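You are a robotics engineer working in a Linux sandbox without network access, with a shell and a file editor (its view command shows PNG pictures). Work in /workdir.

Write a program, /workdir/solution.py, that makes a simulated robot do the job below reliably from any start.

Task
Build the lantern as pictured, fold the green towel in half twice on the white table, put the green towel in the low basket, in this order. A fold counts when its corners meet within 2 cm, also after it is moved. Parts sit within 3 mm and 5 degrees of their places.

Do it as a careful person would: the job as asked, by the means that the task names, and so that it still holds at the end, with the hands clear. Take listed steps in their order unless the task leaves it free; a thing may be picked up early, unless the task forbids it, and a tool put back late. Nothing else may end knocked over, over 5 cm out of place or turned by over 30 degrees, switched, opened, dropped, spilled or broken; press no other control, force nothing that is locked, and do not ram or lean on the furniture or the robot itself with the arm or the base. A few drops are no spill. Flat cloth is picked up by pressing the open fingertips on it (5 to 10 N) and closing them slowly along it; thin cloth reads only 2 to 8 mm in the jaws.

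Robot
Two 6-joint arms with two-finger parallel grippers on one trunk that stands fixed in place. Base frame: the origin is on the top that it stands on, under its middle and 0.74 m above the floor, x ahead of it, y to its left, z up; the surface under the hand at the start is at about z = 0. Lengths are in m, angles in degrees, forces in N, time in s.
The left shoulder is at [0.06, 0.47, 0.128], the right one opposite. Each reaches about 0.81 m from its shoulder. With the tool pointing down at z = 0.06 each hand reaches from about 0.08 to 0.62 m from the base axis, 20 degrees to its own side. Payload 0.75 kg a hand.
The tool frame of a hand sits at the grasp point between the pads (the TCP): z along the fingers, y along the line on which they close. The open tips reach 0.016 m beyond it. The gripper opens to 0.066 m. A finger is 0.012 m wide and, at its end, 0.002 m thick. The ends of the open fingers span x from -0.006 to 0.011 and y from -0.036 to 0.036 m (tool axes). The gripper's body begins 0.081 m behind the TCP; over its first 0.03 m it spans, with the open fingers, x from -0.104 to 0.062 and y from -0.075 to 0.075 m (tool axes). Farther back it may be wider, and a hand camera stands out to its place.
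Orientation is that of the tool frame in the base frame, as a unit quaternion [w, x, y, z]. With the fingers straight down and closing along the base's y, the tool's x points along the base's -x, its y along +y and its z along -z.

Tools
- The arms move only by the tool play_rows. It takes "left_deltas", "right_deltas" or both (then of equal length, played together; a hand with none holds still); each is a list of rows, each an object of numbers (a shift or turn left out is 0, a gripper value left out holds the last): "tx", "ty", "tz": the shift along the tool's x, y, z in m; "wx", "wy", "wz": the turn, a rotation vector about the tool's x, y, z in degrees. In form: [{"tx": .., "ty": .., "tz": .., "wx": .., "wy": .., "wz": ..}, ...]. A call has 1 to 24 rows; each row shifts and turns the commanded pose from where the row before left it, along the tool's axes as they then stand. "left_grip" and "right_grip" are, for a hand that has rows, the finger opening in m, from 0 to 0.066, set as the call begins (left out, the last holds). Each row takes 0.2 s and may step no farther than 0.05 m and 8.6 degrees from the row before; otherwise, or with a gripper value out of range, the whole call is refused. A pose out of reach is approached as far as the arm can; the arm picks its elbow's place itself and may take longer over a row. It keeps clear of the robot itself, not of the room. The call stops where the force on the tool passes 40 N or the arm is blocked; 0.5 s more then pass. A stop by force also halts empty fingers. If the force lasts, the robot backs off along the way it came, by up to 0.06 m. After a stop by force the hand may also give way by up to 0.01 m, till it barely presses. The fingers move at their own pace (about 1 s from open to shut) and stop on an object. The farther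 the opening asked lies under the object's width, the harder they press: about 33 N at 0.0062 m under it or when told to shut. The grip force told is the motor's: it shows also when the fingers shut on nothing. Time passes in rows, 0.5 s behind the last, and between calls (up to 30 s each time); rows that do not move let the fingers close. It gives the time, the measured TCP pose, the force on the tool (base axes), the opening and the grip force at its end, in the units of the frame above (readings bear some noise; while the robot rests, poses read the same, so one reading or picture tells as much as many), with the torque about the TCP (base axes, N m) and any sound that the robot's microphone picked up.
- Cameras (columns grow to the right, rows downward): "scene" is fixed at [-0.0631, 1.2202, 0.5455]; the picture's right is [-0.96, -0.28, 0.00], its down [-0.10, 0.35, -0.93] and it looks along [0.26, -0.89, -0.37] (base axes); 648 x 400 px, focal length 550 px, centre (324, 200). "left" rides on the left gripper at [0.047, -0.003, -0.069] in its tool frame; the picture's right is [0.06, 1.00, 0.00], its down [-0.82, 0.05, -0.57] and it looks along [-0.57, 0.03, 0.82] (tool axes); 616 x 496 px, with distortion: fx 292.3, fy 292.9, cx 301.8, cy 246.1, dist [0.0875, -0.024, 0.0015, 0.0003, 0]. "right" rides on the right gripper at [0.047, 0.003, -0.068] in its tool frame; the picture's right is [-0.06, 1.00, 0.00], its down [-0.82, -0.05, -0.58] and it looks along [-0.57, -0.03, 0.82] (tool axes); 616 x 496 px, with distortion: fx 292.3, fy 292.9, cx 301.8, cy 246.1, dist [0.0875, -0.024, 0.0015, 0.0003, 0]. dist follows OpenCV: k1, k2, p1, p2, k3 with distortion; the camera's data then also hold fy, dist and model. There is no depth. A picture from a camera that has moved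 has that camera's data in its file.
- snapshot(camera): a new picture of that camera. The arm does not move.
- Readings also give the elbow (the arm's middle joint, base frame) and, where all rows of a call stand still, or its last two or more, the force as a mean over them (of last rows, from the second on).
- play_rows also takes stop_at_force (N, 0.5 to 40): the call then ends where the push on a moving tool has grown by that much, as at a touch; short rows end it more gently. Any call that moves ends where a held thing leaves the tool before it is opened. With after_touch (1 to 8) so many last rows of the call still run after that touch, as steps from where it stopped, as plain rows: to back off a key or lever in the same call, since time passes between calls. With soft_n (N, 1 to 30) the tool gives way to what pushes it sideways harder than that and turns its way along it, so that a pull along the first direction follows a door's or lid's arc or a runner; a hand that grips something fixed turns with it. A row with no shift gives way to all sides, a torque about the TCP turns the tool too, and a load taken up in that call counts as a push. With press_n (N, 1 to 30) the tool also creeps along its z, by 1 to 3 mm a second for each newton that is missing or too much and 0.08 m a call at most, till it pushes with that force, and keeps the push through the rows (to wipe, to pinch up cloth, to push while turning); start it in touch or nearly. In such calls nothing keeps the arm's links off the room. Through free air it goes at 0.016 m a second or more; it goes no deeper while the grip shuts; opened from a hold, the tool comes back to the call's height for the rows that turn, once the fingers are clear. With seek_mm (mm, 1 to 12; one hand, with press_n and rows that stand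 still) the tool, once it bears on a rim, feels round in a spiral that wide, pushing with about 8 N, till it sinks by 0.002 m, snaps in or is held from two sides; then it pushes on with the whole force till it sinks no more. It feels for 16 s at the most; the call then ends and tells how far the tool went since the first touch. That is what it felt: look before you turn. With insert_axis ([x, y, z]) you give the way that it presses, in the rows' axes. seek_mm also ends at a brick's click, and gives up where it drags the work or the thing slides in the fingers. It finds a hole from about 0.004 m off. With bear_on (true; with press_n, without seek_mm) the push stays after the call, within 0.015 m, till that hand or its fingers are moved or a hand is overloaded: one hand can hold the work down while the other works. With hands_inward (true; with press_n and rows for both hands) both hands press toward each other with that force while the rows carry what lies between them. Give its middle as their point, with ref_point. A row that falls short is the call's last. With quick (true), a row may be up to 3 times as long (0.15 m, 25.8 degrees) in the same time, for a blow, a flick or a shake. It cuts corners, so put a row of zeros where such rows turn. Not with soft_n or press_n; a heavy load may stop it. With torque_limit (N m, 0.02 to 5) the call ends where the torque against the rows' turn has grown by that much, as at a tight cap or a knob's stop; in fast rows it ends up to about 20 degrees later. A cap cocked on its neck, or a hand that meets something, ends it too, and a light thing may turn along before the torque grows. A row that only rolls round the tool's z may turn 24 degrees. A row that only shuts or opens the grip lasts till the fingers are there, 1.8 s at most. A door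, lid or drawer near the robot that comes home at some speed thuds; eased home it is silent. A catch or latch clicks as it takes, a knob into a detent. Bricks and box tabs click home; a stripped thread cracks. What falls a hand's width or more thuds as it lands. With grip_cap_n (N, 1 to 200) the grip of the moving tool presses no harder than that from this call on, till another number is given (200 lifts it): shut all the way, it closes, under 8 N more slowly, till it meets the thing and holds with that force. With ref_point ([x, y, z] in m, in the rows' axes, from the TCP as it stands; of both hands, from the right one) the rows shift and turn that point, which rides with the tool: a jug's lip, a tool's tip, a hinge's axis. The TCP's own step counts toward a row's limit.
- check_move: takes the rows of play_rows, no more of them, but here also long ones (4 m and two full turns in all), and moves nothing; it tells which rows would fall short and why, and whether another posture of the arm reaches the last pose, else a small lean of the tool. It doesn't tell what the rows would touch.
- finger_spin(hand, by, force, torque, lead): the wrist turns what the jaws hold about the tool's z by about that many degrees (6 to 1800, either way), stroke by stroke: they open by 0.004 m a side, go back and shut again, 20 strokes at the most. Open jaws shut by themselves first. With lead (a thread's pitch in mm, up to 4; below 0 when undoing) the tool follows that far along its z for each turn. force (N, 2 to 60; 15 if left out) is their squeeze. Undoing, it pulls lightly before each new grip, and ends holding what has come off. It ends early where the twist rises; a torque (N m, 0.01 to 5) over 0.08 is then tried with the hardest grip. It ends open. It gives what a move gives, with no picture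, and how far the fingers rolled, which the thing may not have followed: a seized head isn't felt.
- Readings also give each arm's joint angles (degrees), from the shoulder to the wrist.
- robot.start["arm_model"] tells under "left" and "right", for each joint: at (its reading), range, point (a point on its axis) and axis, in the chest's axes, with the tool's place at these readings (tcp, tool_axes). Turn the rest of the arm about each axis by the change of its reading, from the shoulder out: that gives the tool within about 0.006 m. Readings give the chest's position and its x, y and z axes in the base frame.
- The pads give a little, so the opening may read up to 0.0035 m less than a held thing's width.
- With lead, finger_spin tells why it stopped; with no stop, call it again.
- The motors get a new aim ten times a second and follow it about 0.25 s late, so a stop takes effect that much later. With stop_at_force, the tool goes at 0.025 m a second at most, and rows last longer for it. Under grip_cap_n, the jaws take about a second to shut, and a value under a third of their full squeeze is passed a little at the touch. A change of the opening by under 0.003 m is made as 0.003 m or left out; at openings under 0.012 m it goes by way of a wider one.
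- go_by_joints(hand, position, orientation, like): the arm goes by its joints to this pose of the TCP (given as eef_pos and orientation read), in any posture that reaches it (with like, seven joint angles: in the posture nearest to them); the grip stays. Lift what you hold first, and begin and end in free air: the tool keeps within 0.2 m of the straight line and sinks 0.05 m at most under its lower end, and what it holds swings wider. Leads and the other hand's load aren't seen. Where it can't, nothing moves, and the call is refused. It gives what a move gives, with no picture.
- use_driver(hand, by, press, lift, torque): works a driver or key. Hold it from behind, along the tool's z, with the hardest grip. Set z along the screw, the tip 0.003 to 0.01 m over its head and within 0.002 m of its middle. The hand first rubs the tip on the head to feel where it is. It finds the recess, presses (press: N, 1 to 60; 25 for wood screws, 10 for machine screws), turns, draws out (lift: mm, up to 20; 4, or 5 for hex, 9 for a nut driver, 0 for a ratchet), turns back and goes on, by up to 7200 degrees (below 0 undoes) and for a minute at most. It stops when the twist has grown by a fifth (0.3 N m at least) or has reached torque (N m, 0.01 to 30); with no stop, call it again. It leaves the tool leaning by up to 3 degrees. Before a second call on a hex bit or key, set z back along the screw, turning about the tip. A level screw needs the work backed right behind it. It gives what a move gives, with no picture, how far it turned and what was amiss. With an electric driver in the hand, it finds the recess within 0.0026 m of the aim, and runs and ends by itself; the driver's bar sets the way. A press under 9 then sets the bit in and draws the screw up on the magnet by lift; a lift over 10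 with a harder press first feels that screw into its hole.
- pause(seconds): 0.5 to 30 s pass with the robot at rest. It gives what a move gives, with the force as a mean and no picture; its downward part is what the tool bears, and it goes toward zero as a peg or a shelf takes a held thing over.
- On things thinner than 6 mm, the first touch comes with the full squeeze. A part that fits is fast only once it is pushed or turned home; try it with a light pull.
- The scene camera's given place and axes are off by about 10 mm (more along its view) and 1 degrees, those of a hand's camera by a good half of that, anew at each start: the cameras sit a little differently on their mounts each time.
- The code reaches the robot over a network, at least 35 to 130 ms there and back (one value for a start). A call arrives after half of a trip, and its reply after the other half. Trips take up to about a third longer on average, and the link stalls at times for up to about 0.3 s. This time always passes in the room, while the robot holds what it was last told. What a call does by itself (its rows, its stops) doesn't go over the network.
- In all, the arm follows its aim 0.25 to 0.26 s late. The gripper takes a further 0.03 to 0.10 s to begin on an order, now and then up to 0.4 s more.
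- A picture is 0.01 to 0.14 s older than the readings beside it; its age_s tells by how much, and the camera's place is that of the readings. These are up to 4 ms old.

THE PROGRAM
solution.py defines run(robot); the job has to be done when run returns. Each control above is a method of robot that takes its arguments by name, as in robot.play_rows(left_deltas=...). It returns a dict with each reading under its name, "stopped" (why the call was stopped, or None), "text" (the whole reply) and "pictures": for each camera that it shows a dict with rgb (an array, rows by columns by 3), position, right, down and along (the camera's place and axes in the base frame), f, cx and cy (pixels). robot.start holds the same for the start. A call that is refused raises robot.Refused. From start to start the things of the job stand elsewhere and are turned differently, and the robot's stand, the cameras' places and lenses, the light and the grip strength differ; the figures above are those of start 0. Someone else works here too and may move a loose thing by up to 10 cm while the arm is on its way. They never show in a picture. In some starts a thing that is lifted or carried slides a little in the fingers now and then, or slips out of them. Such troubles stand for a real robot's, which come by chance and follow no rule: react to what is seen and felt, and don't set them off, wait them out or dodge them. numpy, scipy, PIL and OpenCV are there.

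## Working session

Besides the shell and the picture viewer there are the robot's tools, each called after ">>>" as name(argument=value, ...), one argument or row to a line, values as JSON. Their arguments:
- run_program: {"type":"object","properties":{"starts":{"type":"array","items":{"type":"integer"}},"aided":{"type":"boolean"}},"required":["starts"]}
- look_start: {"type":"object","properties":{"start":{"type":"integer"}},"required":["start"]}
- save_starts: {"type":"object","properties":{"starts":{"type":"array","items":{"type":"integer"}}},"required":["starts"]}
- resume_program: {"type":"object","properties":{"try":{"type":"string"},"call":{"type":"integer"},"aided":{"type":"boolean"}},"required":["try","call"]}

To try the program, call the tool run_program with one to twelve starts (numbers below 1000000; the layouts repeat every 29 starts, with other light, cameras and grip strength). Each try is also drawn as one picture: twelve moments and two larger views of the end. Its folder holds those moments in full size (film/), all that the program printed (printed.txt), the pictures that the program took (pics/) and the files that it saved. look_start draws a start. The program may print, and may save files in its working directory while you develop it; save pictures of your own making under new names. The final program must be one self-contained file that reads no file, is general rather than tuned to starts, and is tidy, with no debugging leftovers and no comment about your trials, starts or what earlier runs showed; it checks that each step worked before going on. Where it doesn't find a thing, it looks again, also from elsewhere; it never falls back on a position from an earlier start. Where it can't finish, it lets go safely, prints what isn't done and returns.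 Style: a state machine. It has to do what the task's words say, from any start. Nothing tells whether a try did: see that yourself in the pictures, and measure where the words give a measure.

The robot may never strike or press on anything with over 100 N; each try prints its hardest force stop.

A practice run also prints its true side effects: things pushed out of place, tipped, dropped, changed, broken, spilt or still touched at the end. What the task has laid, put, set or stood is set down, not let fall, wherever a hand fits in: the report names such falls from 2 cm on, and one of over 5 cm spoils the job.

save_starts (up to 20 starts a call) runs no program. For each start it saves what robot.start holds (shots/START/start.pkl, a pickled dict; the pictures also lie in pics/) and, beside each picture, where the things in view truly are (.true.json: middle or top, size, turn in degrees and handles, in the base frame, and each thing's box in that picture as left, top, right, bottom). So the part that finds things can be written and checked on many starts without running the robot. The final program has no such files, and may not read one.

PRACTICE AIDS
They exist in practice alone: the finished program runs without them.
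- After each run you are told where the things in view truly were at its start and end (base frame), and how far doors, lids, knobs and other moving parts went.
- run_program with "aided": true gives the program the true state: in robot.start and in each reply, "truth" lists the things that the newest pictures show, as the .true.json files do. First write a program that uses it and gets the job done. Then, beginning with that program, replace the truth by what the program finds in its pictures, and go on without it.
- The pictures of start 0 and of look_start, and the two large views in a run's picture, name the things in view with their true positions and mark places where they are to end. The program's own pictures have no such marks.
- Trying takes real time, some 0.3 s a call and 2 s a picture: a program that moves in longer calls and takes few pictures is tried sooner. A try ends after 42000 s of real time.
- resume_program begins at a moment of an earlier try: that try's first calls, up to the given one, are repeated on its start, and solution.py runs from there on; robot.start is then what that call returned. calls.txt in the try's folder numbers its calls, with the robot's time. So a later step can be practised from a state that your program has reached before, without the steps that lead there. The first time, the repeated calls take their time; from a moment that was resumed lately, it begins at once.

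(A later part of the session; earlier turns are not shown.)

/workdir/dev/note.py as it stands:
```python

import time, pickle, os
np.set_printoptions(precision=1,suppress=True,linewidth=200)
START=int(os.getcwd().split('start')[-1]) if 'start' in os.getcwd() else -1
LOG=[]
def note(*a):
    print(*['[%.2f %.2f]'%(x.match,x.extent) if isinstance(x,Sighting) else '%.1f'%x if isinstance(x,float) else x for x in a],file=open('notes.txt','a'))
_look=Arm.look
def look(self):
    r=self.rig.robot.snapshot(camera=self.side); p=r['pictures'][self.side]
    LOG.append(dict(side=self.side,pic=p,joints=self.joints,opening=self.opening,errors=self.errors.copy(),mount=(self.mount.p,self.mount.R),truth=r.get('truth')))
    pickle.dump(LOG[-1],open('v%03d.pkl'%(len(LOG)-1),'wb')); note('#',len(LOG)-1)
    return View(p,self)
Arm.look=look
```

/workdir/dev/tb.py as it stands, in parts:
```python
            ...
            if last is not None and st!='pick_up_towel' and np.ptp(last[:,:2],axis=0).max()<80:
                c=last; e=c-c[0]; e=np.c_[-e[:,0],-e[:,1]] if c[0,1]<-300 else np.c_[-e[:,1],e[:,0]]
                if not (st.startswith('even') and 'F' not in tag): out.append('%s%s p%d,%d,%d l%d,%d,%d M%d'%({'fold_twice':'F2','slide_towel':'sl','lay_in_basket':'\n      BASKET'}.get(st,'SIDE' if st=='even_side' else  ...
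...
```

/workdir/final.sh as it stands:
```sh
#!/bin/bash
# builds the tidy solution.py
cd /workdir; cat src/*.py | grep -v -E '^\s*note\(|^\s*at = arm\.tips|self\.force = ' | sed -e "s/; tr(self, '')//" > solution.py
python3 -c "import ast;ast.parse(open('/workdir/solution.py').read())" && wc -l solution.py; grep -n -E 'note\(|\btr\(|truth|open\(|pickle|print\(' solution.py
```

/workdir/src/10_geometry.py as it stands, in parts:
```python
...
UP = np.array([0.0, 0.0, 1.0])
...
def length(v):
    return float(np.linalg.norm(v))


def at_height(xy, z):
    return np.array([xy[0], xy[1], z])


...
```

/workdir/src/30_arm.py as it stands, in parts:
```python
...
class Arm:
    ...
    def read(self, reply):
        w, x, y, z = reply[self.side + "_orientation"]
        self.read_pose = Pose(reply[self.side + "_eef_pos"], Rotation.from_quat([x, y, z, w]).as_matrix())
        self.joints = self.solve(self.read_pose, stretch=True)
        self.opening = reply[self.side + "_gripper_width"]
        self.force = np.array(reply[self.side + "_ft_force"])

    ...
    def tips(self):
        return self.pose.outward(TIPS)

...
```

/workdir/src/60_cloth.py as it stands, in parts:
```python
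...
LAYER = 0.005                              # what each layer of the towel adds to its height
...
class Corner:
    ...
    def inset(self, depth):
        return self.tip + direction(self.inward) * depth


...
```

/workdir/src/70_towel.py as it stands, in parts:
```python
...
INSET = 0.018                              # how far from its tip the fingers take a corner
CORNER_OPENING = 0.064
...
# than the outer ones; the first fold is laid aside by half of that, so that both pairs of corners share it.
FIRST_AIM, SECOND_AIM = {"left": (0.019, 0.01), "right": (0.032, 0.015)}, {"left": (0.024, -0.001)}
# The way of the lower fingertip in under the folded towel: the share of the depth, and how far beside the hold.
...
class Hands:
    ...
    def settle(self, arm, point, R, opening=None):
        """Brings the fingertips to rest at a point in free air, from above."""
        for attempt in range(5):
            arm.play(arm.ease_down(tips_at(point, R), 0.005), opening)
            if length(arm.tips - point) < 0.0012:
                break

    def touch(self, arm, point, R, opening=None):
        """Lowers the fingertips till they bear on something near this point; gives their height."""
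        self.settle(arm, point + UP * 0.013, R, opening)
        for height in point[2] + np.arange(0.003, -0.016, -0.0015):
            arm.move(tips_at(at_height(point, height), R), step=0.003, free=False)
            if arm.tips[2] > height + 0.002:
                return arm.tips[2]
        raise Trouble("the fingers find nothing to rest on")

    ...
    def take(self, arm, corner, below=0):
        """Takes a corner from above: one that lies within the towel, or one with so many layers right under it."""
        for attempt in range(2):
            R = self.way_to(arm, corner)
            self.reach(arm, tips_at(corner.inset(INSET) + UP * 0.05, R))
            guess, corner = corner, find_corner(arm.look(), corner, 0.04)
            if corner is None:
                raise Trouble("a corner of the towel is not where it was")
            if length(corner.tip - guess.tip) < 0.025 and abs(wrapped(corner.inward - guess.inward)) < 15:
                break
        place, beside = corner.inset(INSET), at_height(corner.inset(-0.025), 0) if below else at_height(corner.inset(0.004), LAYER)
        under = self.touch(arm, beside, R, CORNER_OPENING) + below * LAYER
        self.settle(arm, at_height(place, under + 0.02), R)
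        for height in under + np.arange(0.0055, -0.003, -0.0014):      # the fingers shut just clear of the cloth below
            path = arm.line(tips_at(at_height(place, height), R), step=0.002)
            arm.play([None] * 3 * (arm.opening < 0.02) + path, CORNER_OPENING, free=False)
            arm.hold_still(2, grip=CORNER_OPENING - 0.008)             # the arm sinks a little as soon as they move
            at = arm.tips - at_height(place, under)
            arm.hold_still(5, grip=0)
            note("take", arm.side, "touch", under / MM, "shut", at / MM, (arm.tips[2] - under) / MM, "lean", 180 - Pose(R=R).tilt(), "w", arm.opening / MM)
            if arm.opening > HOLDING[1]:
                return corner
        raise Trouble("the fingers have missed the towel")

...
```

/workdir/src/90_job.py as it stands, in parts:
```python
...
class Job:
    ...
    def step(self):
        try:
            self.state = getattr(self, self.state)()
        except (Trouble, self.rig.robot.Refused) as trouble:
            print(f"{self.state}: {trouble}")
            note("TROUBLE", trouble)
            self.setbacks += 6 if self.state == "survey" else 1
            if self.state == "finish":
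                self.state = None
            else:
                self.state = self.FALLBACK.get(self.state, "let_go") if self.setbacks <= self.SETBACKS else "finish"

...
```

```bash
cd /workdir && python3 - <<'E'
p='src/70_towel.py'; s=open(p).read()
def rep(a,b):
    global s
    assert s.count(a)==1,a
    s=s.replace(a,b)
rep('''        self.settle(arm, point + UP * 0.013, R, opening)
''','''        lag = 0.002 * max(1.0, length((point - arm.shoulder)[:2]) / 0.39) ** 2     # less than this is the joints' friction
        self.settle(arm, point + UP * 0.013, R, opening)
''')
rep("if arm.tips[2] > height + 0.002:","if arm.tips[2] > height + lag:")
rep('''        place, beside = corner.inset(INSET), at_height(corner.inset(-0.025), 0) if below else at_height(corner.inset(0.004), LAYER)
        under = self.touch(arm, beside, R, CORNER_OPENING) + below * LAYER
''','''        place, beside = corner.inset(INSET), at_height(corner.inset(-0.025), 0)
        under = self.touch(arm, beside if below else at_height(place, LAYER), R, CORNER_OPENING) + below * LAYER
''')
rep('{"left": (0.024, -0.001)}','{"left": (0.0225, -0.001)}')
open(p,'w').write(s)
p='src/90_job.py'; s=open(p).read()
rep('6 if self.state == "survey" else 1','5 if self.state in ("survey", "check_fold") else 1     # more looks seldom show more')
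open(p,'w').write(s)
p='dev/tb.py'; s=open(p).read()
rep("if c[0,1]<-300 else","if 'basket' in st else")
open(p,'w').write(s)
E
cat > dev/t_lay2.py <<'E'
# change of the corners' offsets from before the pick-up to the grip, the hang and the basket
import sys,glob,re,numpy as np
np.set_printoptions(precision=1,suppress=True,linewidth=200); R=[]
C=lambda l:np.array([list(map(int,p.split(','))) for p in l.split()[1:5]])
for d in sorted(sum([glob.glob('/workdir/runs/%s_*'%a) for a in sys.argv[1:]],[])):
    B=open(d+'/notes.txt').read().split('\n== '); i=[k for k,b in enumerate(B) if b.startswith('lay_in')]
    if not i: continue
    i=i[-1]; T=lambda b:[C(l) for l in b.split('\n') if l.startswith('TRUTH')]
    pre=sum([T(b) for b in B[:i-1]],[])[-1]; grip=T(B[i-1])[0]; held,laid=T(B[i])[-2:]
    t=lambda c:np.r_[-(c-c[0])[1:,1],(c-c[0])[1:,0]]; b=lambda c:np.r_[-(c-c[0])[1:,0],-(c-c[0])[1:,1]]
    r=np.r_[t(pre),t(grip)-t(pre),b(laid)-t(pre),b(laid)]; R.append(r)
    print(d[-3:],*[' '.join('%d'%x for x in r[k:k+3])+(' /' if k%6==0 else ' |') for k in range(0,24,3)],'d',re.search(r'depth (\d+)',B[i-1]).group(1),'w',re.search(r'shut (\S+)',B[i-1]).group(1),'L1',*(grip[0]-pre[0])[:2])
print(np.mean(R,0).reshape(4,6)); print(np.std(R,0).reshape(4,6))
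E
python3 dev/t_lay2.py 175 176
```

```text
290 11 11 2 / 2 2 -2 | -4 -7 -6 / -3 -7 -6 | 1 3 3 / 1 3 2 | 12 14 5 / 3 5 0 | d 38 w 9.3 L1 5 5
295 11 1 0 / 5 -4 -5 | -8 -9 -12 / -7 -7 -5 | -7 -13 -18 / -1 -2 -6 | 4 -12 -18 / 4 -6 -11 | d 38 w 9.5 L1 -1 7
299 11 -1 -17 / 1 1 -7 | -1 -5 0 / 4 0 2 | 1 -1 -5 / -1 -1 7 | 12 -2 -22 / 0 0 0 | d 38 w 9.1 L1 -15 7
311 14 2 -2 / 0 -6 -7 | -2 -5 -5 / -2 -5 -4 | -6 2 3 / -1 6 3 | 8 4 1 / -1 0 -4 | d 38 w 10.7 L1 -2 7
323 8 11 -1 / -6 -4 -4 | -1 -5 -19 / -3 -6 -6 | -12 -10 -7 / 6 7 10 | -4 1 -8 / 0 3 6 | d 38 w 10.7 L1 -1 2
326 13 7 7 / -1 -3 2 | -1 -4 -13 / 0 -4 0 | -12 -11 -19 / -4 -4 -6 | 1 -4 -12 / -5 -7 -4 | d 38 w 9.3 L1 -6 11
327 13 4 3 / 5 1 2 | -9 -13 -13 / -8 -8 -9 | -3 -3 -6 / -1 1 -4 | 10 1 -3 / 4 2 -2 | d 38 w 9.6 L1 0 4
329 10 6 -1 / -2 3 3 | -9 -16 -20 / -3 -1 6 | -11 -8 -12 / 2 2 1 | -1 -2 -13 / 0 5 4 | d 38 w 10.1 L1 -13 10
331 14 10 5 / -2 -2 1 | -12 -13 -14 / -5 -8 -7 | -4 -2 -5 / 0 -1 -1 | 10 8 0 / -2 -3 0 | d 38 w 9.5 L1 -1 3
332 13 11 6 / -2 -1 2 | -2 -7 -12 / -2 -11 -7 | -3 -2 -4 / -3 -6 -5 | 10 9 2 / -5 -7 -3 | d 38 w 9.1 L1 -2 5
340 9 14 8 / -2 -2 -1 | -1 -3 -7 / -2 -6 -9 | 2 -3 -8 / -1 -3 -7 | 11 11 0 / -3 -5 -8 | d 38 w 10.7 L1 2 4
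352 11 16 -10 / 0 18 10 | -7 -18 -6 / -16 -21 -19 | -3 -12 -5 / 1 1 -2 | 8 4 -15 / 1 19 8 | d 38 w 10.6 L1 22 0
334 10 16 5 / -1 -5 -3 | -2 -4 -19 / -2 -3 -2 | -2 -8 -11 / 0 1 -1 | 8 8 -6 / -1 -4 -4 | d 40 w 10.5 L1 -1 5
335 13 12 5 / 4 1 -6 | -7 -11 -9 / -6 -8 -7 | -5 -11 -11 / -2 -4 -5 | 8 1 -6 / 2 -3 -11 | d 38 w 10.5 L1 2 4
337 10 9 -2 / -2 -2 -7 | -2 -3 -1 / 2 -5 -4 | -4 -7 -7 / -1 -3 -4 | 6 2 -9 / -3 -5 -11 | d 38 w 9.9 L1 -5 5
338 9 18 5 / 3 10 3 | -2 -10 -7 / -4 -4 -9 | -2 -12 -16 / 1 0 -4 | 7 6 -11 / 4 10 -1 | d 40 w 9.0 L1 2 4
339 14 18 7 / 5 7 7 | -6 -19 -12 / -2 -5 -3 | -6 -11 -10 / -2 -3 -6 | 8 7 -3 / 3 4 1 | d 38 w 9.0 L1 -1 3
341 12 -6 -3 / 2 -4 -3 | -5 5 1 / -3 -2 -5 | -5 4 -5 / -3 3 -5 | 7 -2 -8 / -1 -1 -8 | d 38 w 9.5 L1 9 7
342 11 8 3 / 0 -1 -2 | -2 -9 -10 / -1 -8 -7 | -5 -9 -9 / -2 -5 -6 | 6 -1 -6 / -2 -6 -8 | d 38 w 10.1 L1 0 5
343 13 15 -2 / 4 9 6 | 1 -4 -4 / 0 -4 -1 | -5 -9 -11 / -4 -4 -1 | 8 6 -13 / 0 5 5 | d 38 w 14.4 L1 -27 14
344 11 11 -1 / 0 3 -1 | -3 -7 -3 / -2 -9 -7 | -2 -9 -8 / 1 -3 -3 | 9 2 -9 / 1 0 -4 | d 38 w 9.4 L1 2 2
345 17 3 0 / 8 5 11 | -12 -10 -15 / -11 -10 -11 | -3 -7 -8 / 1 -1 0 | 14 -4 -8 / 9 4 11 | d 42 w 9.0 L1 6 3
346 11 11 8 / 3 2 6 | -3 -9 -15 / -4 -8 -11 | -5 -10 -12 / -1 -1 -7 | 6 1 -4 / 2 1 -1 | d 38 w 9.2 L1 4 1
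[[11.7  9.   1.1  1.   1.2  0.2]
 [-4.3 -8.1 -9.6 -3.5 -6.5 -5.7]
 [-4.4 -6.5 -8.3 -0.6 -0.7 -2.2]
 [ 7.3  2.5 -7.2  0.4  0.5 -2. ]]
[[2.  6.1 5.8 3.2 5.5 5.2]
 [3.6 5.3 6.  4.1 4.1 4.9]
 [3.6 5.  5.3 2.1 3.3 4.4]
 [4.1 5.6 6.5 3.2 6.  5.9]]
```

```bash
cd /workdir && ./final.sh; python3 dev/unused.py; rm -rf runs/18[0-5]*/* runs/165*/* runs/166*/*
```

```text
2252 solution.py
2093:            print(f"{self.state}: {trouble}")
2198:            print("check_fold: the corners do not meet")
2240:        print("Not done: " + "; ".join(undone) if undone else "Done.")
unused def run
undefined {'cv2', 'least_squares', 'np', 'Rotation'}
long []
blank runs []
```

>>> run_program(
  starts=[360,361,362,363,364,365,366,367,368,369,370,371],
)

```text
start 360: the program ran to its end; ended at 736 s after 429 calls; force stops 0; side effects: none; picture: runs/187_start360/film.png
truly, at the start (base frame, m): lantern foot middle [0.16, 0.131, 0.015], turned -118.0 degrees; lantern cup middle [0.277, 0.189, 0.007], turned 27.0 degrees; lantern tealight middle [0.507, 0.171, 0.009], turned -15.0 degrees; lantern glass middle [0.342, 0.339, 0.035], turned 134.0 degrees; lantern band middle [0.543, 0.304, 0.008], turned -126.0 degrees; lantern crown middle [0.166, 0.352, 0.013], turned 25.0 degrees; green towel middle [0.328, -0.108, 0.004], its own corners [[0.206, -0.348, 0.003], [0.341, -0.216, 0.008], [0.435, 0.139, 0.003], [0.357, -0.047, 0.008]], 81% lying open; white table top [0.35, -0.1, 0.0], turned -90.0 degrees; low basket top [0.364, -0.454, 0.004], turned -88.0 degrees; low basket middle [0.364, -0.454, 0.034], turned -88.0 degrees; leaflet middle [0.644, -0.091, 0.133], turned -88.0 degrees; laundry powder box middle [0.7, 0.25, 0.118], turned -90.0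 degrees
truly, at the end (base frame, m): lantern foot middle [0.419, 0.431, 0.015], turned -48.0 degrees; lantern glass middle [0.419, 0.432, 0.059], turned 154.0 degrees; lantern band middle [0.42, 0.431, 0.032], turned -25.0 degrees; lantern crown middle [0.418, 0.432, 0.1], turned 68.0 degrees; green towel middle [0.363, -0.445, 0.016], its own corners [[0.253, -0.386, 0.007], [0.246, -0.385, 0.012], [0.247, -0.383, 0.018], [0.257, -0.38, 0.024]], 27% lying open; white table top [0.35, -0.1, 0.0], turned -90.0 degrees; low basket top [0.364, -0.454, 0.004], turned -88.0 degrees; low basket middle [0.364, -0.454, 0.034], turned -88.0 degrees; parts bin middle [0.395, -0.66, 0.063], turned -90.0 degrees; washing machine start button middle [0.213, 0.745, 0.021], slid to -0.0 (shut 0.0, open 0.002); lid middle [0.7, -0.45, 0.249], turned -90.0 degrees; parts bin middle [0.65, 0.46, 0.063], turned -90.0 degrees; fabric softener middle [0.7, -0.45, 0.132], turned -90.0 degrees
truly, parts that move: washing machine start button slides from 0 (shut) to 2 (open) mm: -0 at the start, -0 to -0 on the way, -0 at the end
pick_part: the fingers have missed the band
Done.

start 361: the program ran to its end; ended at 691 s after 408 calls; force stops 0; side effects: none; picture: runs/187_start361/film.png
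truly, at the start (base frame, m): lantern foot middle [0.314, 0.181, 0.015], turned -98.0 degrees; lantern cup middle [0.3, 0.396, 0.007], turned 127.0 degrees; lantern tealight middle [0.38, 0.299, 0.009], turned 3.0 degrees; lantern glass middle [0.47, 0.228, 0.035], turned -88.0 degrees; lantern band middle [0.474, 0.323, 0.008], turned -30.0 degrees; lantern crown middle [0.202, 0.253, 0.013], turned -41.0 degrees; green towel middle [0.387, -0.113, 0.004], its own corners [[0.254, -0.347, 0.003], [0.395, -0.222, 0.008], [0.505, 0.129, 0.003], [0.418, -0.054, 0.008]], 81% lying open; white table top [0.35, -0.1, 0.0], turned -90.0 degrees; low basket top [0.399, -0.453, 0.004], turned -90.0 degrees; leaflet middle [0.648, -0.105, 0.133], turned -93.0 degrees; low basket middle [0.399, -0.453, 0.034], turned -90.0 degrees; laundry powder box middle [0.7, 0.25, 0.118], turned -90.0 degrees
truly, at the end (base frame, m): lantern foot middle [0.407, 0.427, 0.015], turned -59.0 degrees; lantern glass middle [0.407, 0.427, 0.059], turned -58.0 degrees; lantern band middle [0.408, 0.427, 0.032], turned -10.0 degrees; lantern crown middle [0.407, 0.428, 0.1], turned 8.0 degrees; green towel middle [0.397, -0.438, 0.016], its own corners [[0.288, -0.376, 0.007], [0.282, -0.377, 0.012], [0.284, -0.372, 0.017], [0.29, -0.368, 0.023]], 27% lying open; white table top [0.35, -0.1, 0.0], turned -90.0 degrees; low basket top [0.399, -0.453, 0.004], turned -90.0 degrees; low basket middle [0.399, -0.453, 0.034], turned -90.0 degrees; parts bin middle [0.395, -0.66, 0.063], turned -90.0 degrees; lid middle [0.7, -0.45, 0.249], turned -90.0 degrees; parts bin middle [0.65, 0.46, 0.063], turned -90.0 degrees; fabric softener middle [0.7, -0.45, 0.132], turned -90.0 degrees
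truly, parts that move: washing machine start button slides from 0 (shut) to 2 (open) mm: -0 at the start, -0 to -0 on the way, -0 at the end
pick_part: stopped in row 5 (left hand): the held thing left the tool
pick_part: the fingers have missed the band
Done.

start 362: the program ran to its end; ended at 296 s after 178 calls; force stops 0; side effects: none; picture: runs/187_start362/film.png
truly, at the start (base frame, m): lantern foot middle [0.416, 0.208, 0.015], turned -89.0 degrees; lantern cup middle [0.208, 0.188, 0.007], turned -88.0 degrees; lantern tealight middle [0.214, 0.041, 0.009], turned 145.0 degrees; lantern glass middle [0.154, 0.304, 0.035], turned 5.0 degrees; lantern band middle [0.316, 0.342, 0.008], turned 150.0 degrees; lantern crown middle [0.524, 0.315, 0.013], turned 101.0 degrees; green towel middle [0.388, -0.112, 0.004], its own corners [[0.251, -0.344, 0.003], [0.394, -0.221, 0.008], [0.509, 0.128, 0.003], [0.42, -0.054, 0.008]], 81% lying open; white table top [0.35, -0.1, 0.0], turned -90.0 degrees; low basket top [0.405, -0.469, 0.004], turned -91.0 degrees; leaflet middle [0.654, -0.117, 0.133], turned -86.0 degrees; laundry powder box middle [0.7, 0.25, 0.118], turned -90.0 degrees; low basket middle [0.405, -0.469, 0.034], turned -91.0 degrees
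truly, at the end (base frame, m): lantern foot middle [0.416, 0.208, 0.015], turned -89.0 degrees; lantern cup middle [0.208, 0.188, 0.007], turned -88.0 degrees; lantern tealight middle [0.214, 0.041, 0.009], turned 145.0 degrees; lantern glass middle [0.154, 0.304, 0.035], turned 5.0 degrees; lantern band middle [0.316, 0.342, 0.008], turned 150.0 degrees; lantern crown middle [0.524, 0.315, 0.013], turned 101.0 degrees; green towel middle [0.388, -0.112, 0.004], its own corners [[0.251, -0.344, 0.003], [0.394, -0.221, 0.008], [0.509, 0.128, 0.003], [0.42, -0.054, 0.008]], 81% lying open; white table top [0.35, -0.1, 0.0], turned -90.0 degrees; low basket top [0.405, -0.469, 0.004], turned -91.0 degrees; low basket middle [0.405, -0.469, 0.034], turned -91.0 degrees; parts bin middle [0.395, -0.66, 0.063], turned -90.0 degrees; parts bin middle [0.65, 0.46, 0.063], turned -90.0 degrees; lid middle [0.7, -0.45, 0.249], turned -90.0 degrees; fabric softener middle [0.7, -0.45, 0.132], turned -90.0 degrees; laundry powder box middle [0.7, 0.25, 0.118], turned -90.0 degrees
truly, parts that move: washing machine start button slides from 0 (shut) to 2 (open) mm: -0 at the start, -0 to -0 on the way, -0 at the end
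survey: some of the lantern's parts are not in sight
survey: some of the lantern's parts are not in sight
survey: some of the lantern's parts are not in sight
survey: some of the lantern's parts are not in sight
Not done: the lantern's foot is not in its place; the lantern's cup is not in its place; the lantern's tealight is not in its place; the lantern's glass is not in its place; the lantern's band is not in its place; the lantern's crown is not in its place; the towel is not folded twice; the towel is not in the basket

start 363: the program ran to its end; ended at 713 s after 416 calls; force stops 0; side effects: none; picture: runs/187_start363/film.png
truly, at the start (base frame, m): lantern foot middle [0.107, 0.121, 0.015], turned 91.0 degrees; lantern cup middle [0.212, 0.229, 0.007], turned 178.0 degrees; lantern tealight middle [0.297, 0.203, 0.009], turned 147.0 degrees; lantern glass middle [0.401, 0.209, 0.035], turned 47.0 degrees; lantern band middle [0.45, 0.375, 0.008], turned 133.0 degrees; lantern crown middle [0.33, 0.401, 0.013], turned 67.0 degrees; green towel middle [0.371, -0.112, 0.004], its own corners [[0.238, -0.346, 0.003], [0.378, -0.221, 0.008], [0.489, 0.13, 0.003], [0.402, -0.053, 0.008]], 81% lying open; white table top [0.35, -0.1, 0.0], turned -90.0 degrees; low basket top [0.41, -0.461, 0.004], turned -89.0 degrees; leaflet middle [0.629, -0.094, 0.133], turned -90.0 degrees; laundry powder box middle [0.7, 0.25, 0.118], turned -90.0 degrees; low basket middle [0.41, -0.461, 0.034], turned -89.0 degrees; parts bin middle [0.65, 0.46, 0.063], turned -90.0 degrees
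truly, at the end (base frame, m): lantern foot middle [0.415, 0.481, 0.015], turned 90.0 degrees; lantern glass middle [0.416, 0.48, 0.059], turned -2.0 degrees; lantern band middle [0.415, 0.482, 0.032], turned -24.0 degrees; lantern crown middle [0.415, 0.479, 0.1], turned -22.0 degrees; green towel middle [0.411, -0.447, 0.016], its own corners [[0.304, -0.388, 0.007], [0.297, -0.382, 0.013], [0.293, -0.383, 0.018], [0.301, -0.382, 0.025]], 28% lying open; white table top [0.35, -0.1, 0.0], turned -90.0 degrees; low basket top [0.41, -0.461, 0.004], turned -89.0 degrees; low basket middle [0.41, -0.461, 0.034], turned -89.0 degrees; parts bin middle [0.395, -0.66, 0.063], turned -90.0 degrees; lid middle [0.7, -0.45, 0.249], turned -90.0 degrees; washing machine start button middle [0.213, 0.745, 0.021], slid to -0.0 (shut 0.0, open 0.002); parts bin middle [0.65, 0.46, 0.063], turned -90.0 degrees; fabric softener middle [0.7, -0.45, 0.132], turned -90.0 degrees
truly, parts that move: washing machine start button slides from 0 (shut) to 2 (open) mm: -0 at the start, -0 to -0 on the way, -0 at the end
Done.

start 364: the program ran to its end; ended at 698 s after 435 calls; force stops 0; side effects: none; picture: runs/187_start364/film.png
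truly, at the start (base frame, m): lantern foot middle [0.123, 0.089, 0.015], turned 93.0 degrees; lantern cup middle [0.277, 0.417, 0.007], turned -162.0 degrees; lantern tealight middle [0.242, 0.202, 0.009], turned -162.0 degrees; lantern glass middle [0.5, 0.201, 0.035], turned -82.0 degrees; lantern band middle [0.317, 0.298, 0.008], turned 112.0 degrees; lantern crown middle [0.159, 0.291, 0.013], turned -77.0 degrees; green towel middle [0.371, -0.112, 0.004], its own corners [[0.237, -0.346, 0.003], [0.378, -0.221, 0.008], [0.489, 0.13, 0.003], [0.402, -0.053, 0.008]], 81% lying open; white table top [0.35, -0.1, 0.0], turned -90.0 degrees; leaflet middle [0.627, -0.117, 0.133], turned -91.0 degrees; low basket middle [0.363, -0.461, 0.034], turned -87.0 degrees; laundry powder box middle [0.7, 0.25, 0.118], turned -90.0 degrees
truly, at the end (base frame, m): lantern foot middle [0.389, 0.412, 0.015], turned 163.0 degrees; lantern glass middle [0.39, 0.413, 0.059], turned -62.0 degrees; lantern band middle [0.389, 0.412, 0.032], turned 125.0 degrees; lantern crown middle [0.391, 0.413, 0.1], turned -27.0 degrees; green towel middle [0.34, -0.448, 0.016], its own corners [[0.23, -0.395, 0.007], [0.227, -0.388, 0.012], [0.215, -0.391, 0.016], [0.23, -0.382, 0.026]], 27% lying open; white table top [0.35, -0.1, 0.0], turned -90.0 degrees; low basket top [0.363, -0.461, 0.004], turned -87.0 degrees; low basket middle [0.363, -0.461, 0.034], turned -87.0 degrees; parts bin middle [0.395, -0.66, 0.063], turned -90.0 degrees; parts bin middle [0.65, 0.46, 0.063], turned -90.0 degrees; lid middle [0.7, -0.45, 0.249], turned -90.0 degrees; washing machine start button middle [0.214, 0.745, 0.021], slid to -0.0 (shut 0.0, open 0.002); fabric softener middle [0.7, -0.45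, 0.132], turned -90.0 degrees
truly, parts that move: washing machine start button slides from 0 (shut) to 2 (open) mm: -0 at the start, -0 to -0 on the way, -0 at the end
Done.

start 365: the program ran to its end; ended at 655 s after 393 calls; force stops 0; side effects: none; picture: runs/187_start365/film.png
truly, at the start (base frame, m): lantern foot middle [0.127, 0.131, 0.015], turned -65.0 degrees; lantern cup middle [0.387, 0.302, 0.007], turned -59.0 degrees; lantern tealight middle [0.173, 0.39, 0.009], turned 112.0 degrees; lantern glass middle [0.5, 0.312, 0.035], turned -112.0 degrees; lantern band middle [0.266, 0.301, 0.008], turned 157.0 degrees; lantern crown middle [0.335, 0.166, 0.013], turned 155.0 degrees; green towel middle [0.381, -0.114, 0.004], its own corners [[0.229, -0.336, 0.003], [0.38, -0.224, 0.008], [0.519, 0.117, 0.003], [0.418, -0.058, 0.008]], 81% lying open; white table top [0.35, -0.1, 0.0], turned -90.0 degrees; leaflet middle [0.643, -0.122, 0.133], turned -83.0 degrees; low basket middle [0.369, -0.461, 0.034], turned -90.0 degrees; laundry powder box middle [0.7, 0.25, 0.118], turned -90.0 degrees
truly, at the end (base frame, m): lantern foot middle [0.323, 0.409, 0.015], turned -4.0 degrees; lantern glass middle [0.322, 0.409, 0.059], turned -94.0 degrees; lantern band middle [0.322, 0.408, 0.032], turned -122.0 degrees; lantern crown middle [0.321, 0.41, 0.1], turned -175.0 degrees; green towel middle [0.362, -0.454, 0.016], its own corners [[0.258, -0.386, 0.007], [0.252, -0.381, 0.013], [0.254, -0.381, 0.023], [0.258, -0.38, 0.028]], 26% lying open; white table top [0.35, -0.1, 0.0], turned -90.0 degrees; low basket top [0.369, -0.461, 0.004], turned -90.0 degrees; low basket middle [0.369, -0.461, 0.034], turned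 -90.0 degrees; parts bin middle [0.395, -0.66, 0.063], turned -90.0 degrees; lid middle [0.7, -0.45, 0.249], turned -90.0 degrees; parts bin middle [0.65, 0.46, 0.063], turned -90.0 degrees; fabric softener middle [0.7, -0.45, 0.132], turned -90.0 degrees
truly, parts that move: washing machine start button slides from 0 (shut) to 2 (open) mm: -0 at the start, -0 to -0 on the way, -0 at the end
Done.

start 366: the program ran to its end; ended at 954 s after 570 calls; force stops 2, the hardest at 50 N; side effects: none; picture: runs/187_start366/film.png
truly, at the start (base frame, m): lantern foot middle [0.22, 0.243, 0.015], turned 10.0 degrees; lantern cup middle [0.56, 0.276, 0.007], turned 143.0 degrees; lantern tealight middle [0.473, 0.512, 0.009], turned -40.0 degrees; lantern glass middle [0.501, 0.367, 0.035], turned 1.0 degrees; lantern band middle [0.318, 0.545, 0.008], turned 138.0 degrees; lantern crown middle [0.392, 0.353, 0.013], turned -160.0 degrees; green towel middle [0.371, -0.012, 0.004], its own corners [[0.237, -0.246, 0.003], [0.378, -0.121, 0.008], [0.489, 0.23, 0.003], [0.402, 0.047, 0.008]], 81% lying open; white table top [0.35, 0.0, 0.0], turned -90.0 degrees; low basket top [0.39, -0.364, 0.004], turned -91.0 degrees; parts bin middle [0.395, -0.56, 0.063], turned -90.0 degrees; low basket middle [0.39, -0.364, 0.034], turned -91.0 degrees; parts bin middle [0.65, -0.56, 0.063], turned -90.0 degrees; lid middle [0.7, -0.35, 0.249], turned -90.0 degrees; fabric softener middle [0.7, -0.35, 0.132], turned -90.0 degrees; laundry powder box middle [0.7, 0.35, 0.118], turned -90.0 degrees; parts bin middle [0.65, 0.56, 0.063], turned -90.0 degrees
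truly, at the end (base frame, m): lantern foot middle [0.389, 0.46, 0.015], turned 61.0 degrees; lantern glass middle [0.39, 0.461, 0.059], turned 89.0 degrees; lantern band middle [0.39, 0.461, 0.032], turned 136.0 degrees; lantern crown middle [0.39, 0.461, 0.1], turned -120.0 degrees; green towel middle [0.368, -0.348, 0.018], its own corners [[0.273, -0.273, 0.008], [0.266, -0.28, 0.009], [0.253, -0.283, 0.008], [0.265, -0.272, 0.024]], 26% lying open; white table top [0.35, 0.0, 0.0], turned -90.0 degrees; low basket top [0.39, -0.364, 0.004], turned -91.0 degrees; low basket middle [0.39, -0.364, 0.034], turned -91.0 degrees; parts bin middle [0.395, -0.56, 0.063], turned -90.0 degrees; fabric softener middle [0.7, -0.35, 0.132], turned -90.0 degrees; laundry powder box middle [0.7, 0.35, 0.118], turned -90.0 degrees; parts bin middle [0.65, -0.56, 0.063], turned -90.0 degrees
fit_part: stopped in row 5 (left hand): the held thing left the tool
check_part: the glass does not sit in its place
pick_part: the glass has been moved
pick_part: the band has been moved
pick_part: the fingers have missed the band
fold_twice: stopped in row 3 (left hand): the force on the tool passed its limit at 50 N (the readings are from after the stop)
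fold_twice: stopped in row 3 (left hand): the force on the tool passed its limit at 50 N (the readings are from after the stop)
Done.

start 367: the program ran to its end; ended at 796 s after 457 calls; force stops 0; side effects: none; picture: runs/187_start367/film.png
truly, at the start (base frame, m): lantern foot middle [0.106, 0.314, 0.015], turned 138.0 degrees; lantern cup middle [0.279, 0.53, 0.007], turned 154.0 degrees; lantern tealight middle [0.551, 0.475, 0.009], turned -55.0 degrees; lantern glass middle [0.467, 0.395, 0.035], turned 24.0 degrees; lantern band middle [0.285, 0.616, 0.008], turned -81.0 degrees; lantern crown middle [0.273, 0.359, 0.013], turned 15.0 degrees; green towel middle [0.384, 0.084, 0.004], its own corners [[0.235, -0.141, 0.003], [0.385, -0.026, 0.008], [0.519, 0.317, 0.003], [0.42, 0.14, 0.008]], 81% lying open; white table top [0.35, 0.1, 0.0], turned -90.0 degrees; low basket top [0.371, -0.259, 0.004], turned -92.0 degrees; parts bin middle [0.395, -0.46, 0.063], turned -90.0 degrees; low basket middle [0.371, -0.259, 0.034], turned -92.0 degrees; parts bin middle [0.65, -0.46, 0.063], turned -90.0 degrees; lid middle [0.7, -0.25, 0.249], turned -90.0 degrees; fabric softener middle [0.7, -0.25, 0.132], turned -90.0 degrees
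truly, at the end (base frame, m): lantern foot middle [0.408, 0.601, 0.015], turned -121.0 degrees; lantern glass middle [0.408, 0.6, 0.059], turned 55.0 degrees; lantern band middle [0.409, 0.601, 0.032], turned -87.0 degrees; lantern crown middle [0.408, 0.599, 0.1], turned 56.0 degrees; green towel middle [0.351, -0.249, 0.016], its own corners [[0.245, -0.181, 0.007], [0.241, -0.177, 0.013], [0.24, -0.185, 0.019], [0.249, -0.177, 0.025]], 26% lying open; white table top [0.35, 0.1, 0.0], turned -90.0 degrees; low basket top [0.371, -0.259, 0.004], turned -92.0 degrees; parts bin middle [0.395, -0.46, 0.063], turned -90.0 degrees; low basket middle [0.371, -0.259, 0.034], turned -92.0 degrees; parts bin middle [0.65, -0.46, 0.063], turned -90.0 degrees; lid middle [0.7, -0.25, 0.249], turned -90.0 degrees; laundry powder box middle [0.7, 0.45, 0.118], turned -90.0 degrees
pick_part: the fingers have missed the band
check_part: the crown does not sit in its place
Done.

start 368: the program ran to its end; ended at 717 s after 434 calls; force stops 0; side effects: none; picture: runs/187_start368/film.png
truly, at the start (base frame, m): lantern foot middle [0.299, 0.406, 0.015], turned 133.0 degrees; lantern cup middle [0.338, 0.16, 0.007], turned 165.0 degrees; lantern tealight middle [0.367, 0.3, 0.009], turned 78.0 degrees; lantern glass middle [0.567, 0.192, 0.035], turned 173.0 degrees; lantern band middle [0.455, 0.354, 0.008], turned 94.0 degrees; lantern crown middle [0.441, 0.171, 0.013], turned -93.0 degrees; green towel middle [0.384, -0.1, 0.004], its own corners [[0.233, -0.323, 0.003], [0.384, -0.21, 0.008], [0.521, 0.132, 0.003], [0.42, -0.044, 0.008]], 82% lying open; white table top [0.35, -0.1, 0.0], turned -90.0 degrees; low basket top [0.397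, -0.458, 0.004], turned -91.0 degrees; leaflet middle [0.645, -0.099, 0.133], turned -88.0 degrees; laundry powder box middle [0.7, 0.25, 0.118], turned -90.0 degrees; parts bin middle [0.65, 0.46, 0.063], turned -90.0 degrees
truly, at the end (base frame, m): lantern foot middle [0.3, 0.405, 0.015], turned 133.0 degrees; lantern glass middle [0.299, 0.406, 0.059], turned -166.0 degrees; lantern band middle [0.299, 0.406, 0.032], turned 93.0 degrees; lantern crown middle [0.298, 0.406, 0.1], turned -62.0 degrees; green towel middle [0.39, -0.448, 0.017], its own corners [[0.295, -0.371, 0.007], [0.283, -0.375, 0.008], [0.283, -0.377, 0.016], [0.29, -0.371, 0.024]], 26% lying open; white table top [0.35, -0.1, 0.0], turned -90.0 degrees; low basket top [0.397, -0.458, 0.004], turned -91.0 degrees; low basket middle [0.397, -0.458, 0.034], turned -91.0 degrees; parts bin middle [0.395, -0.66, 0.063], turned -90.0 degrees; lid middle [0.7, -0.45, 0.249], turned -90.0 degrees; parts bin middle [0.65, 0.46, 0.063], turned -90.0 degrees; fabric softener middle [0.7, -0.45, 0.132], turned -90.0 degrees
truly, parts that move: washing machine start button slides from 0 (shut) to 2 (open) mm: -0 at the start, -0 to -0 on the way, -0 at the end
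check_part: the tealight does not sit in its place
pick_part: a finger has come down on the glass
Done.

start 369: the program ran to its end; ended at 672 s after 408 calls; force stops 0; side effects: none; picture: runs/187_start369/film.png
truly, at the start (base frame, m): lantern foot middle [0.119, 0.318, 0.015], turned 5.0 degrees; lantern cup middle [0.241, 0.079, 0.007], turned 42.0 degrees; lantern tealight middle [0.21, 0.383, 0.009], turned 93.0 degrees; lantern glass middle [0.519, 0.24, 0.035], turned -7.0 degrees; lantern band middle [0.409, 0.28, 0.008], turned 72.0 degrees; lantern crown middle [0.259, 0.266, 0.013], turned -70.0 degrees; green towel middle [0.375, -0.123, 0.004], its own corners [[0.245, -0.359, 0.003], [0.384, -0.232, 0.008], [0.49, 0.12, 0.003], [0.406, -0.064, 0.008]], 81% lying open; white table top [0.35, -0.1, 0.0], turned -90.0 degrees; low basket top [0.399, -0.456, 0.004], turned -87.0 degrees; leaflet middle [0.628, -0.101, 0.133], turned -91.0 degrees
truly, at the end (base frame, m): lantern foot middle [0.323, 0.406, 0.015], turned 55.0 degrees; lantern glass middle [0.324, 0.405, 0.059], turned -57.0 degrees; lantern band middle [0.324, 0.404, 0.032], turned 83.0 degrees; lantern crown middle [0.323, 0.405, 0.1], turned -39.0 degrees; green towel middle [0.394, -0.445, 0.016], its own corners [[0.279, -0.396, 0.007], [0.272, -0.396, 0.013], [0.271, -0.394, 0.018], [0.279, -0.385, 0.023]], 27% lying open; white table top [0.35, -0.1, 0.0], turned -90.0 degrees; low basket top [0.399, -0.456, 0.004], turned -87.0 degrees; low basket middle [0.399, -0.456, 0.034], turned -87.0 degrees; parts bin middle [0.395, -0.66, 0.063], turned -90.0 degrees; lid middle [0.7, -0.45, 0.249], turned -90.0 degrees; parts bin middle [0.65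, 0.46, 0.063], turned -90.0 degrees; fabric softener middle [0.7, -0.45, 0.132], turned -90.0 degrees
truly, parts that move: washing machine start button slides from 0 (shut) to 2 (open) mm: -0 at the start, -0 to -0 on the way, -0 at the end
Done.

start 370: the program ran to its end; ended at 729 s after 427 calls; force stops 0; side effects: none; picture: runs/187_start370/film.png
truly, at the start (base frame, m): lantern foot middle [0.182, 0.113, 0.015], turned -69.0 degrees; lantern cup middle [0.182, 0.328, 0.007], turned 123.0 degrees; lantern tealight middle [0.514, 0.193, 0.009], turned 103.0 degrees; lantern glass middle [0.338, 0.157, 0.035], turned 103.0 degrees; lantern band middle [0.395, 0.338, 0.008], turned -11.0 degrees; lantern crown middle [0.091, 0.238, 0.013], turned -74.0 degrees; green towel middle [0.356, -0.119, 0.004], its own corners [[0.215, -0.349, 0.003], [0.36, -0.228, 0.008], [0.481, 0.119, 0.003], [0.389, -0.061, 0.008]], 81% lying open; white table top [0.35, -0.1, 0.0], turned -90.0 degrees; low basket top [0.385, -0.47, 0.004], turned -90.0 degrees; leaflet middle [0.653, -0.118, 0.133], turned -86.0 degrees; laundry powder box middle [0.7, 0.25, 0.118], turned -90.0 degrees; low basket middle [0.385, -0.47, 0.034], turned -90.0 degrees; parts bin middle [0.65, 0.46, 0.063], turned -90.0 degrees
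truly, at the end (base frame, m): lantern foot middle [0.324, 0.435, 0.015], turned -14.0 degrees; lantern glass middle [0.325, 0.435, 0.059], turned 143.0 degrees; lantern band middle [0.324, 0.434, 0.032], turned -4.0 degrees; lantern crown middle [0.325, 0.435, 0.1], turned 5.0 degrees; green towel middle [0.374, -0.456, 0.016], its own corners [[0.264, -0.397, 0.007], [0.261, -0.395, 0.013], [0.254, -0.396, 0.018], [0.264, -0.388, 0.024]], 28% lying open; white table top [0.35, -0.1, 0.0], turned -90.0 degrees; low basket top [0.385, -0.47, 0.004], turned -90.0 degrees; low basket middle [0.385, -0.47, 0.034], turned -90.0 degrees; parts bin middle [0.395, -0.66, 0.063], turned -90.0 degrees; lid middle [0.7, -0.45, 0.249], turned -90.0 degrees; parts bin middle [0.65, 0.46, 0.063], turned -90.0 degrees; fabric softener middle [0.7, -0.45, 0.132], turned -90.0 degrees
truly, parts that move: washing machine start button slides from 0 (shut) to 2 (open) mm: -0 at the start, -0 to -0 on the way, -0 at the end
pick_part: the fingers have missed the band
pick_part: stopped in row 5 (left hand): the held thing left the tool
Done.

start 371: the program ran to its end; ended at 694 s after 393 calls; force stops 0; side effects: none; picture: runs/187_start371/film.png
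truly, at the start (base frame, m): lantern foot middle [0.112, 0.094, 0.015], turned -138.0 degrees; lantern cup middle [0.392, 0.319, 0.007], turned 46.0 degrees; lantern tealight middle [0.264, 0.349, 0.009], turned -99.0 degrees; lantern glass middle [0.342, 0.215, 0.035], turned -153.0 degrees; lantern band middle [0.484, 0.29, 0.008], turned -105.0 degrees; lantern crown middle [0.097, 0.332, 0.013], turned 93.0 degrees; green towel middle [0.379, -0.098, 0.004], its own corners [[0.244, -0.331, 0.003], [0.386, -0.207, 0.008], [0.499, 0.143, 0.003], [0.411, -0.039, 0.008]], 81% lying open; white table top [0.35, -0.1, 0.0], turned -90.0 degrees; low basket top [0.374, -0.463, 0.004], turned -92.0 degrees; leaflet middle [0.652, -0.12, 0.133], turned -86.0 degrees; low basket middle [0.374, -0.463, 0.034], turned -92.0 degrees; laundry powder box middle [0.7, 0.25, 0.118], turned -90.0 degrees
truly, at the end (base frame, m): lantern foot middle [0.334, 0.43, 0.015], turned -48.0 degrees; lantern glass middle [0.335, 0.431, 0.059], turned -105.0 degrees; lantern band middle [0.335, 0.43, 0.032], turned -95.0 degrees; lantern crown middle [0.335, 0.431, 0.1], turned 161.0 degrees; green towel middle [0.386, -0.459, 0.021], its own corners [[0.422, -0.375, 0.007], [0.322, -0.433, 0.007], [0.287, -0.372, 0.007], [0.295, -0.369, 0.011]], 26% lying open; white table top [0.35, -0.1, 0.0], turned -90.0 degrees; low basket top [0.374, -0.463, 0.004], turned -92.0 degrees; low basket middle [0.374, -0.463, 0.034], turned -92.0 degrees; parts bin middle [0.395, -0.66, 0.063], turned -90.0 degrees; lid middle [0.7, -0.45, 0.249], turned -90.0 degrees; parts bin middle [0.65, 0.46, 0.063], turned -90.0 degrees; fabric softener middle [0.7, -0.45, 0.132], turned -90.0 degrees
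truly, parts that move: washing machine start button slides from 0 (shut) to 2 (open) mm: -0 at the start, -0 to -0 on the way, -0 at the end
Done.
```

```bash
cd /workdir && ls && ls runs | tail -30 && cat mk.sh final.sh && wc src/*
```

```text
bak_src_18
bak_src_19
bak_src_20
bak_src_21
dev
final.sh
final_154.py
final_165.py
final_166.py
final_167.py
final_178.py
mk.sh
out
pics
runs
shots
solution.py
src
start0
178_start358
178_start359
179_start350
179_start354
180_start350
181_start350
182_start350
183_start350
184_start340
184_start350
184_start354
184_start358
185_start340
185_start354
186_start340
186_start350
186_start354
186_start358
187_start360
187_start361
187_start362
187_start363
187_start364
187_start365
187_start366
187_start367
187_start368
187_start369
187_start370
187_start371
#!/bin/bash
# usage: mk.sh [python lines]  builds the practice solution.py from src/*, the practice hooks and the given lines
cd /workdir; (cat src/*.py dev/note.py dev/hooks.py; for x in "$@"; do if [ -f "$x" ]; then cat "$x"; else echo "$x"; fi; done) > solution.py; python3 -c "import ast;ast.parse(open('/workdir/solution.py').read())" && wc -l solution.py
#!/bin/bash
# builds the tidy solution.py
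cd /workdir; cat src/*.py | grep -v -E '^\s*note\(|^\s*at = arm\.tips|self\.force = ' | sed -e "s/; tr(self, '')//" > solution.py
python3 -c "import ast;ast.parse(open('/workdir/solution.py').read())" && wc -l solution.py; grep -n -E 'note\(|\btr\(|truth|open\(|pickle|print\(' solution.py
   110    364   3082 src/10_geometry.py
   159    928   7559 src/20_camera.py
   249   1412  12400 src/30_arm.py
   305   2302  17840 src/40_parts.py
   495   3410  28803 src/50_lantern.py
   201   1472  11576 src/60_cloth.py
   577   4279  35247 src/70_towel.py
   187    652   7498 src/90_job.py
  2283  14819 124005 total
```

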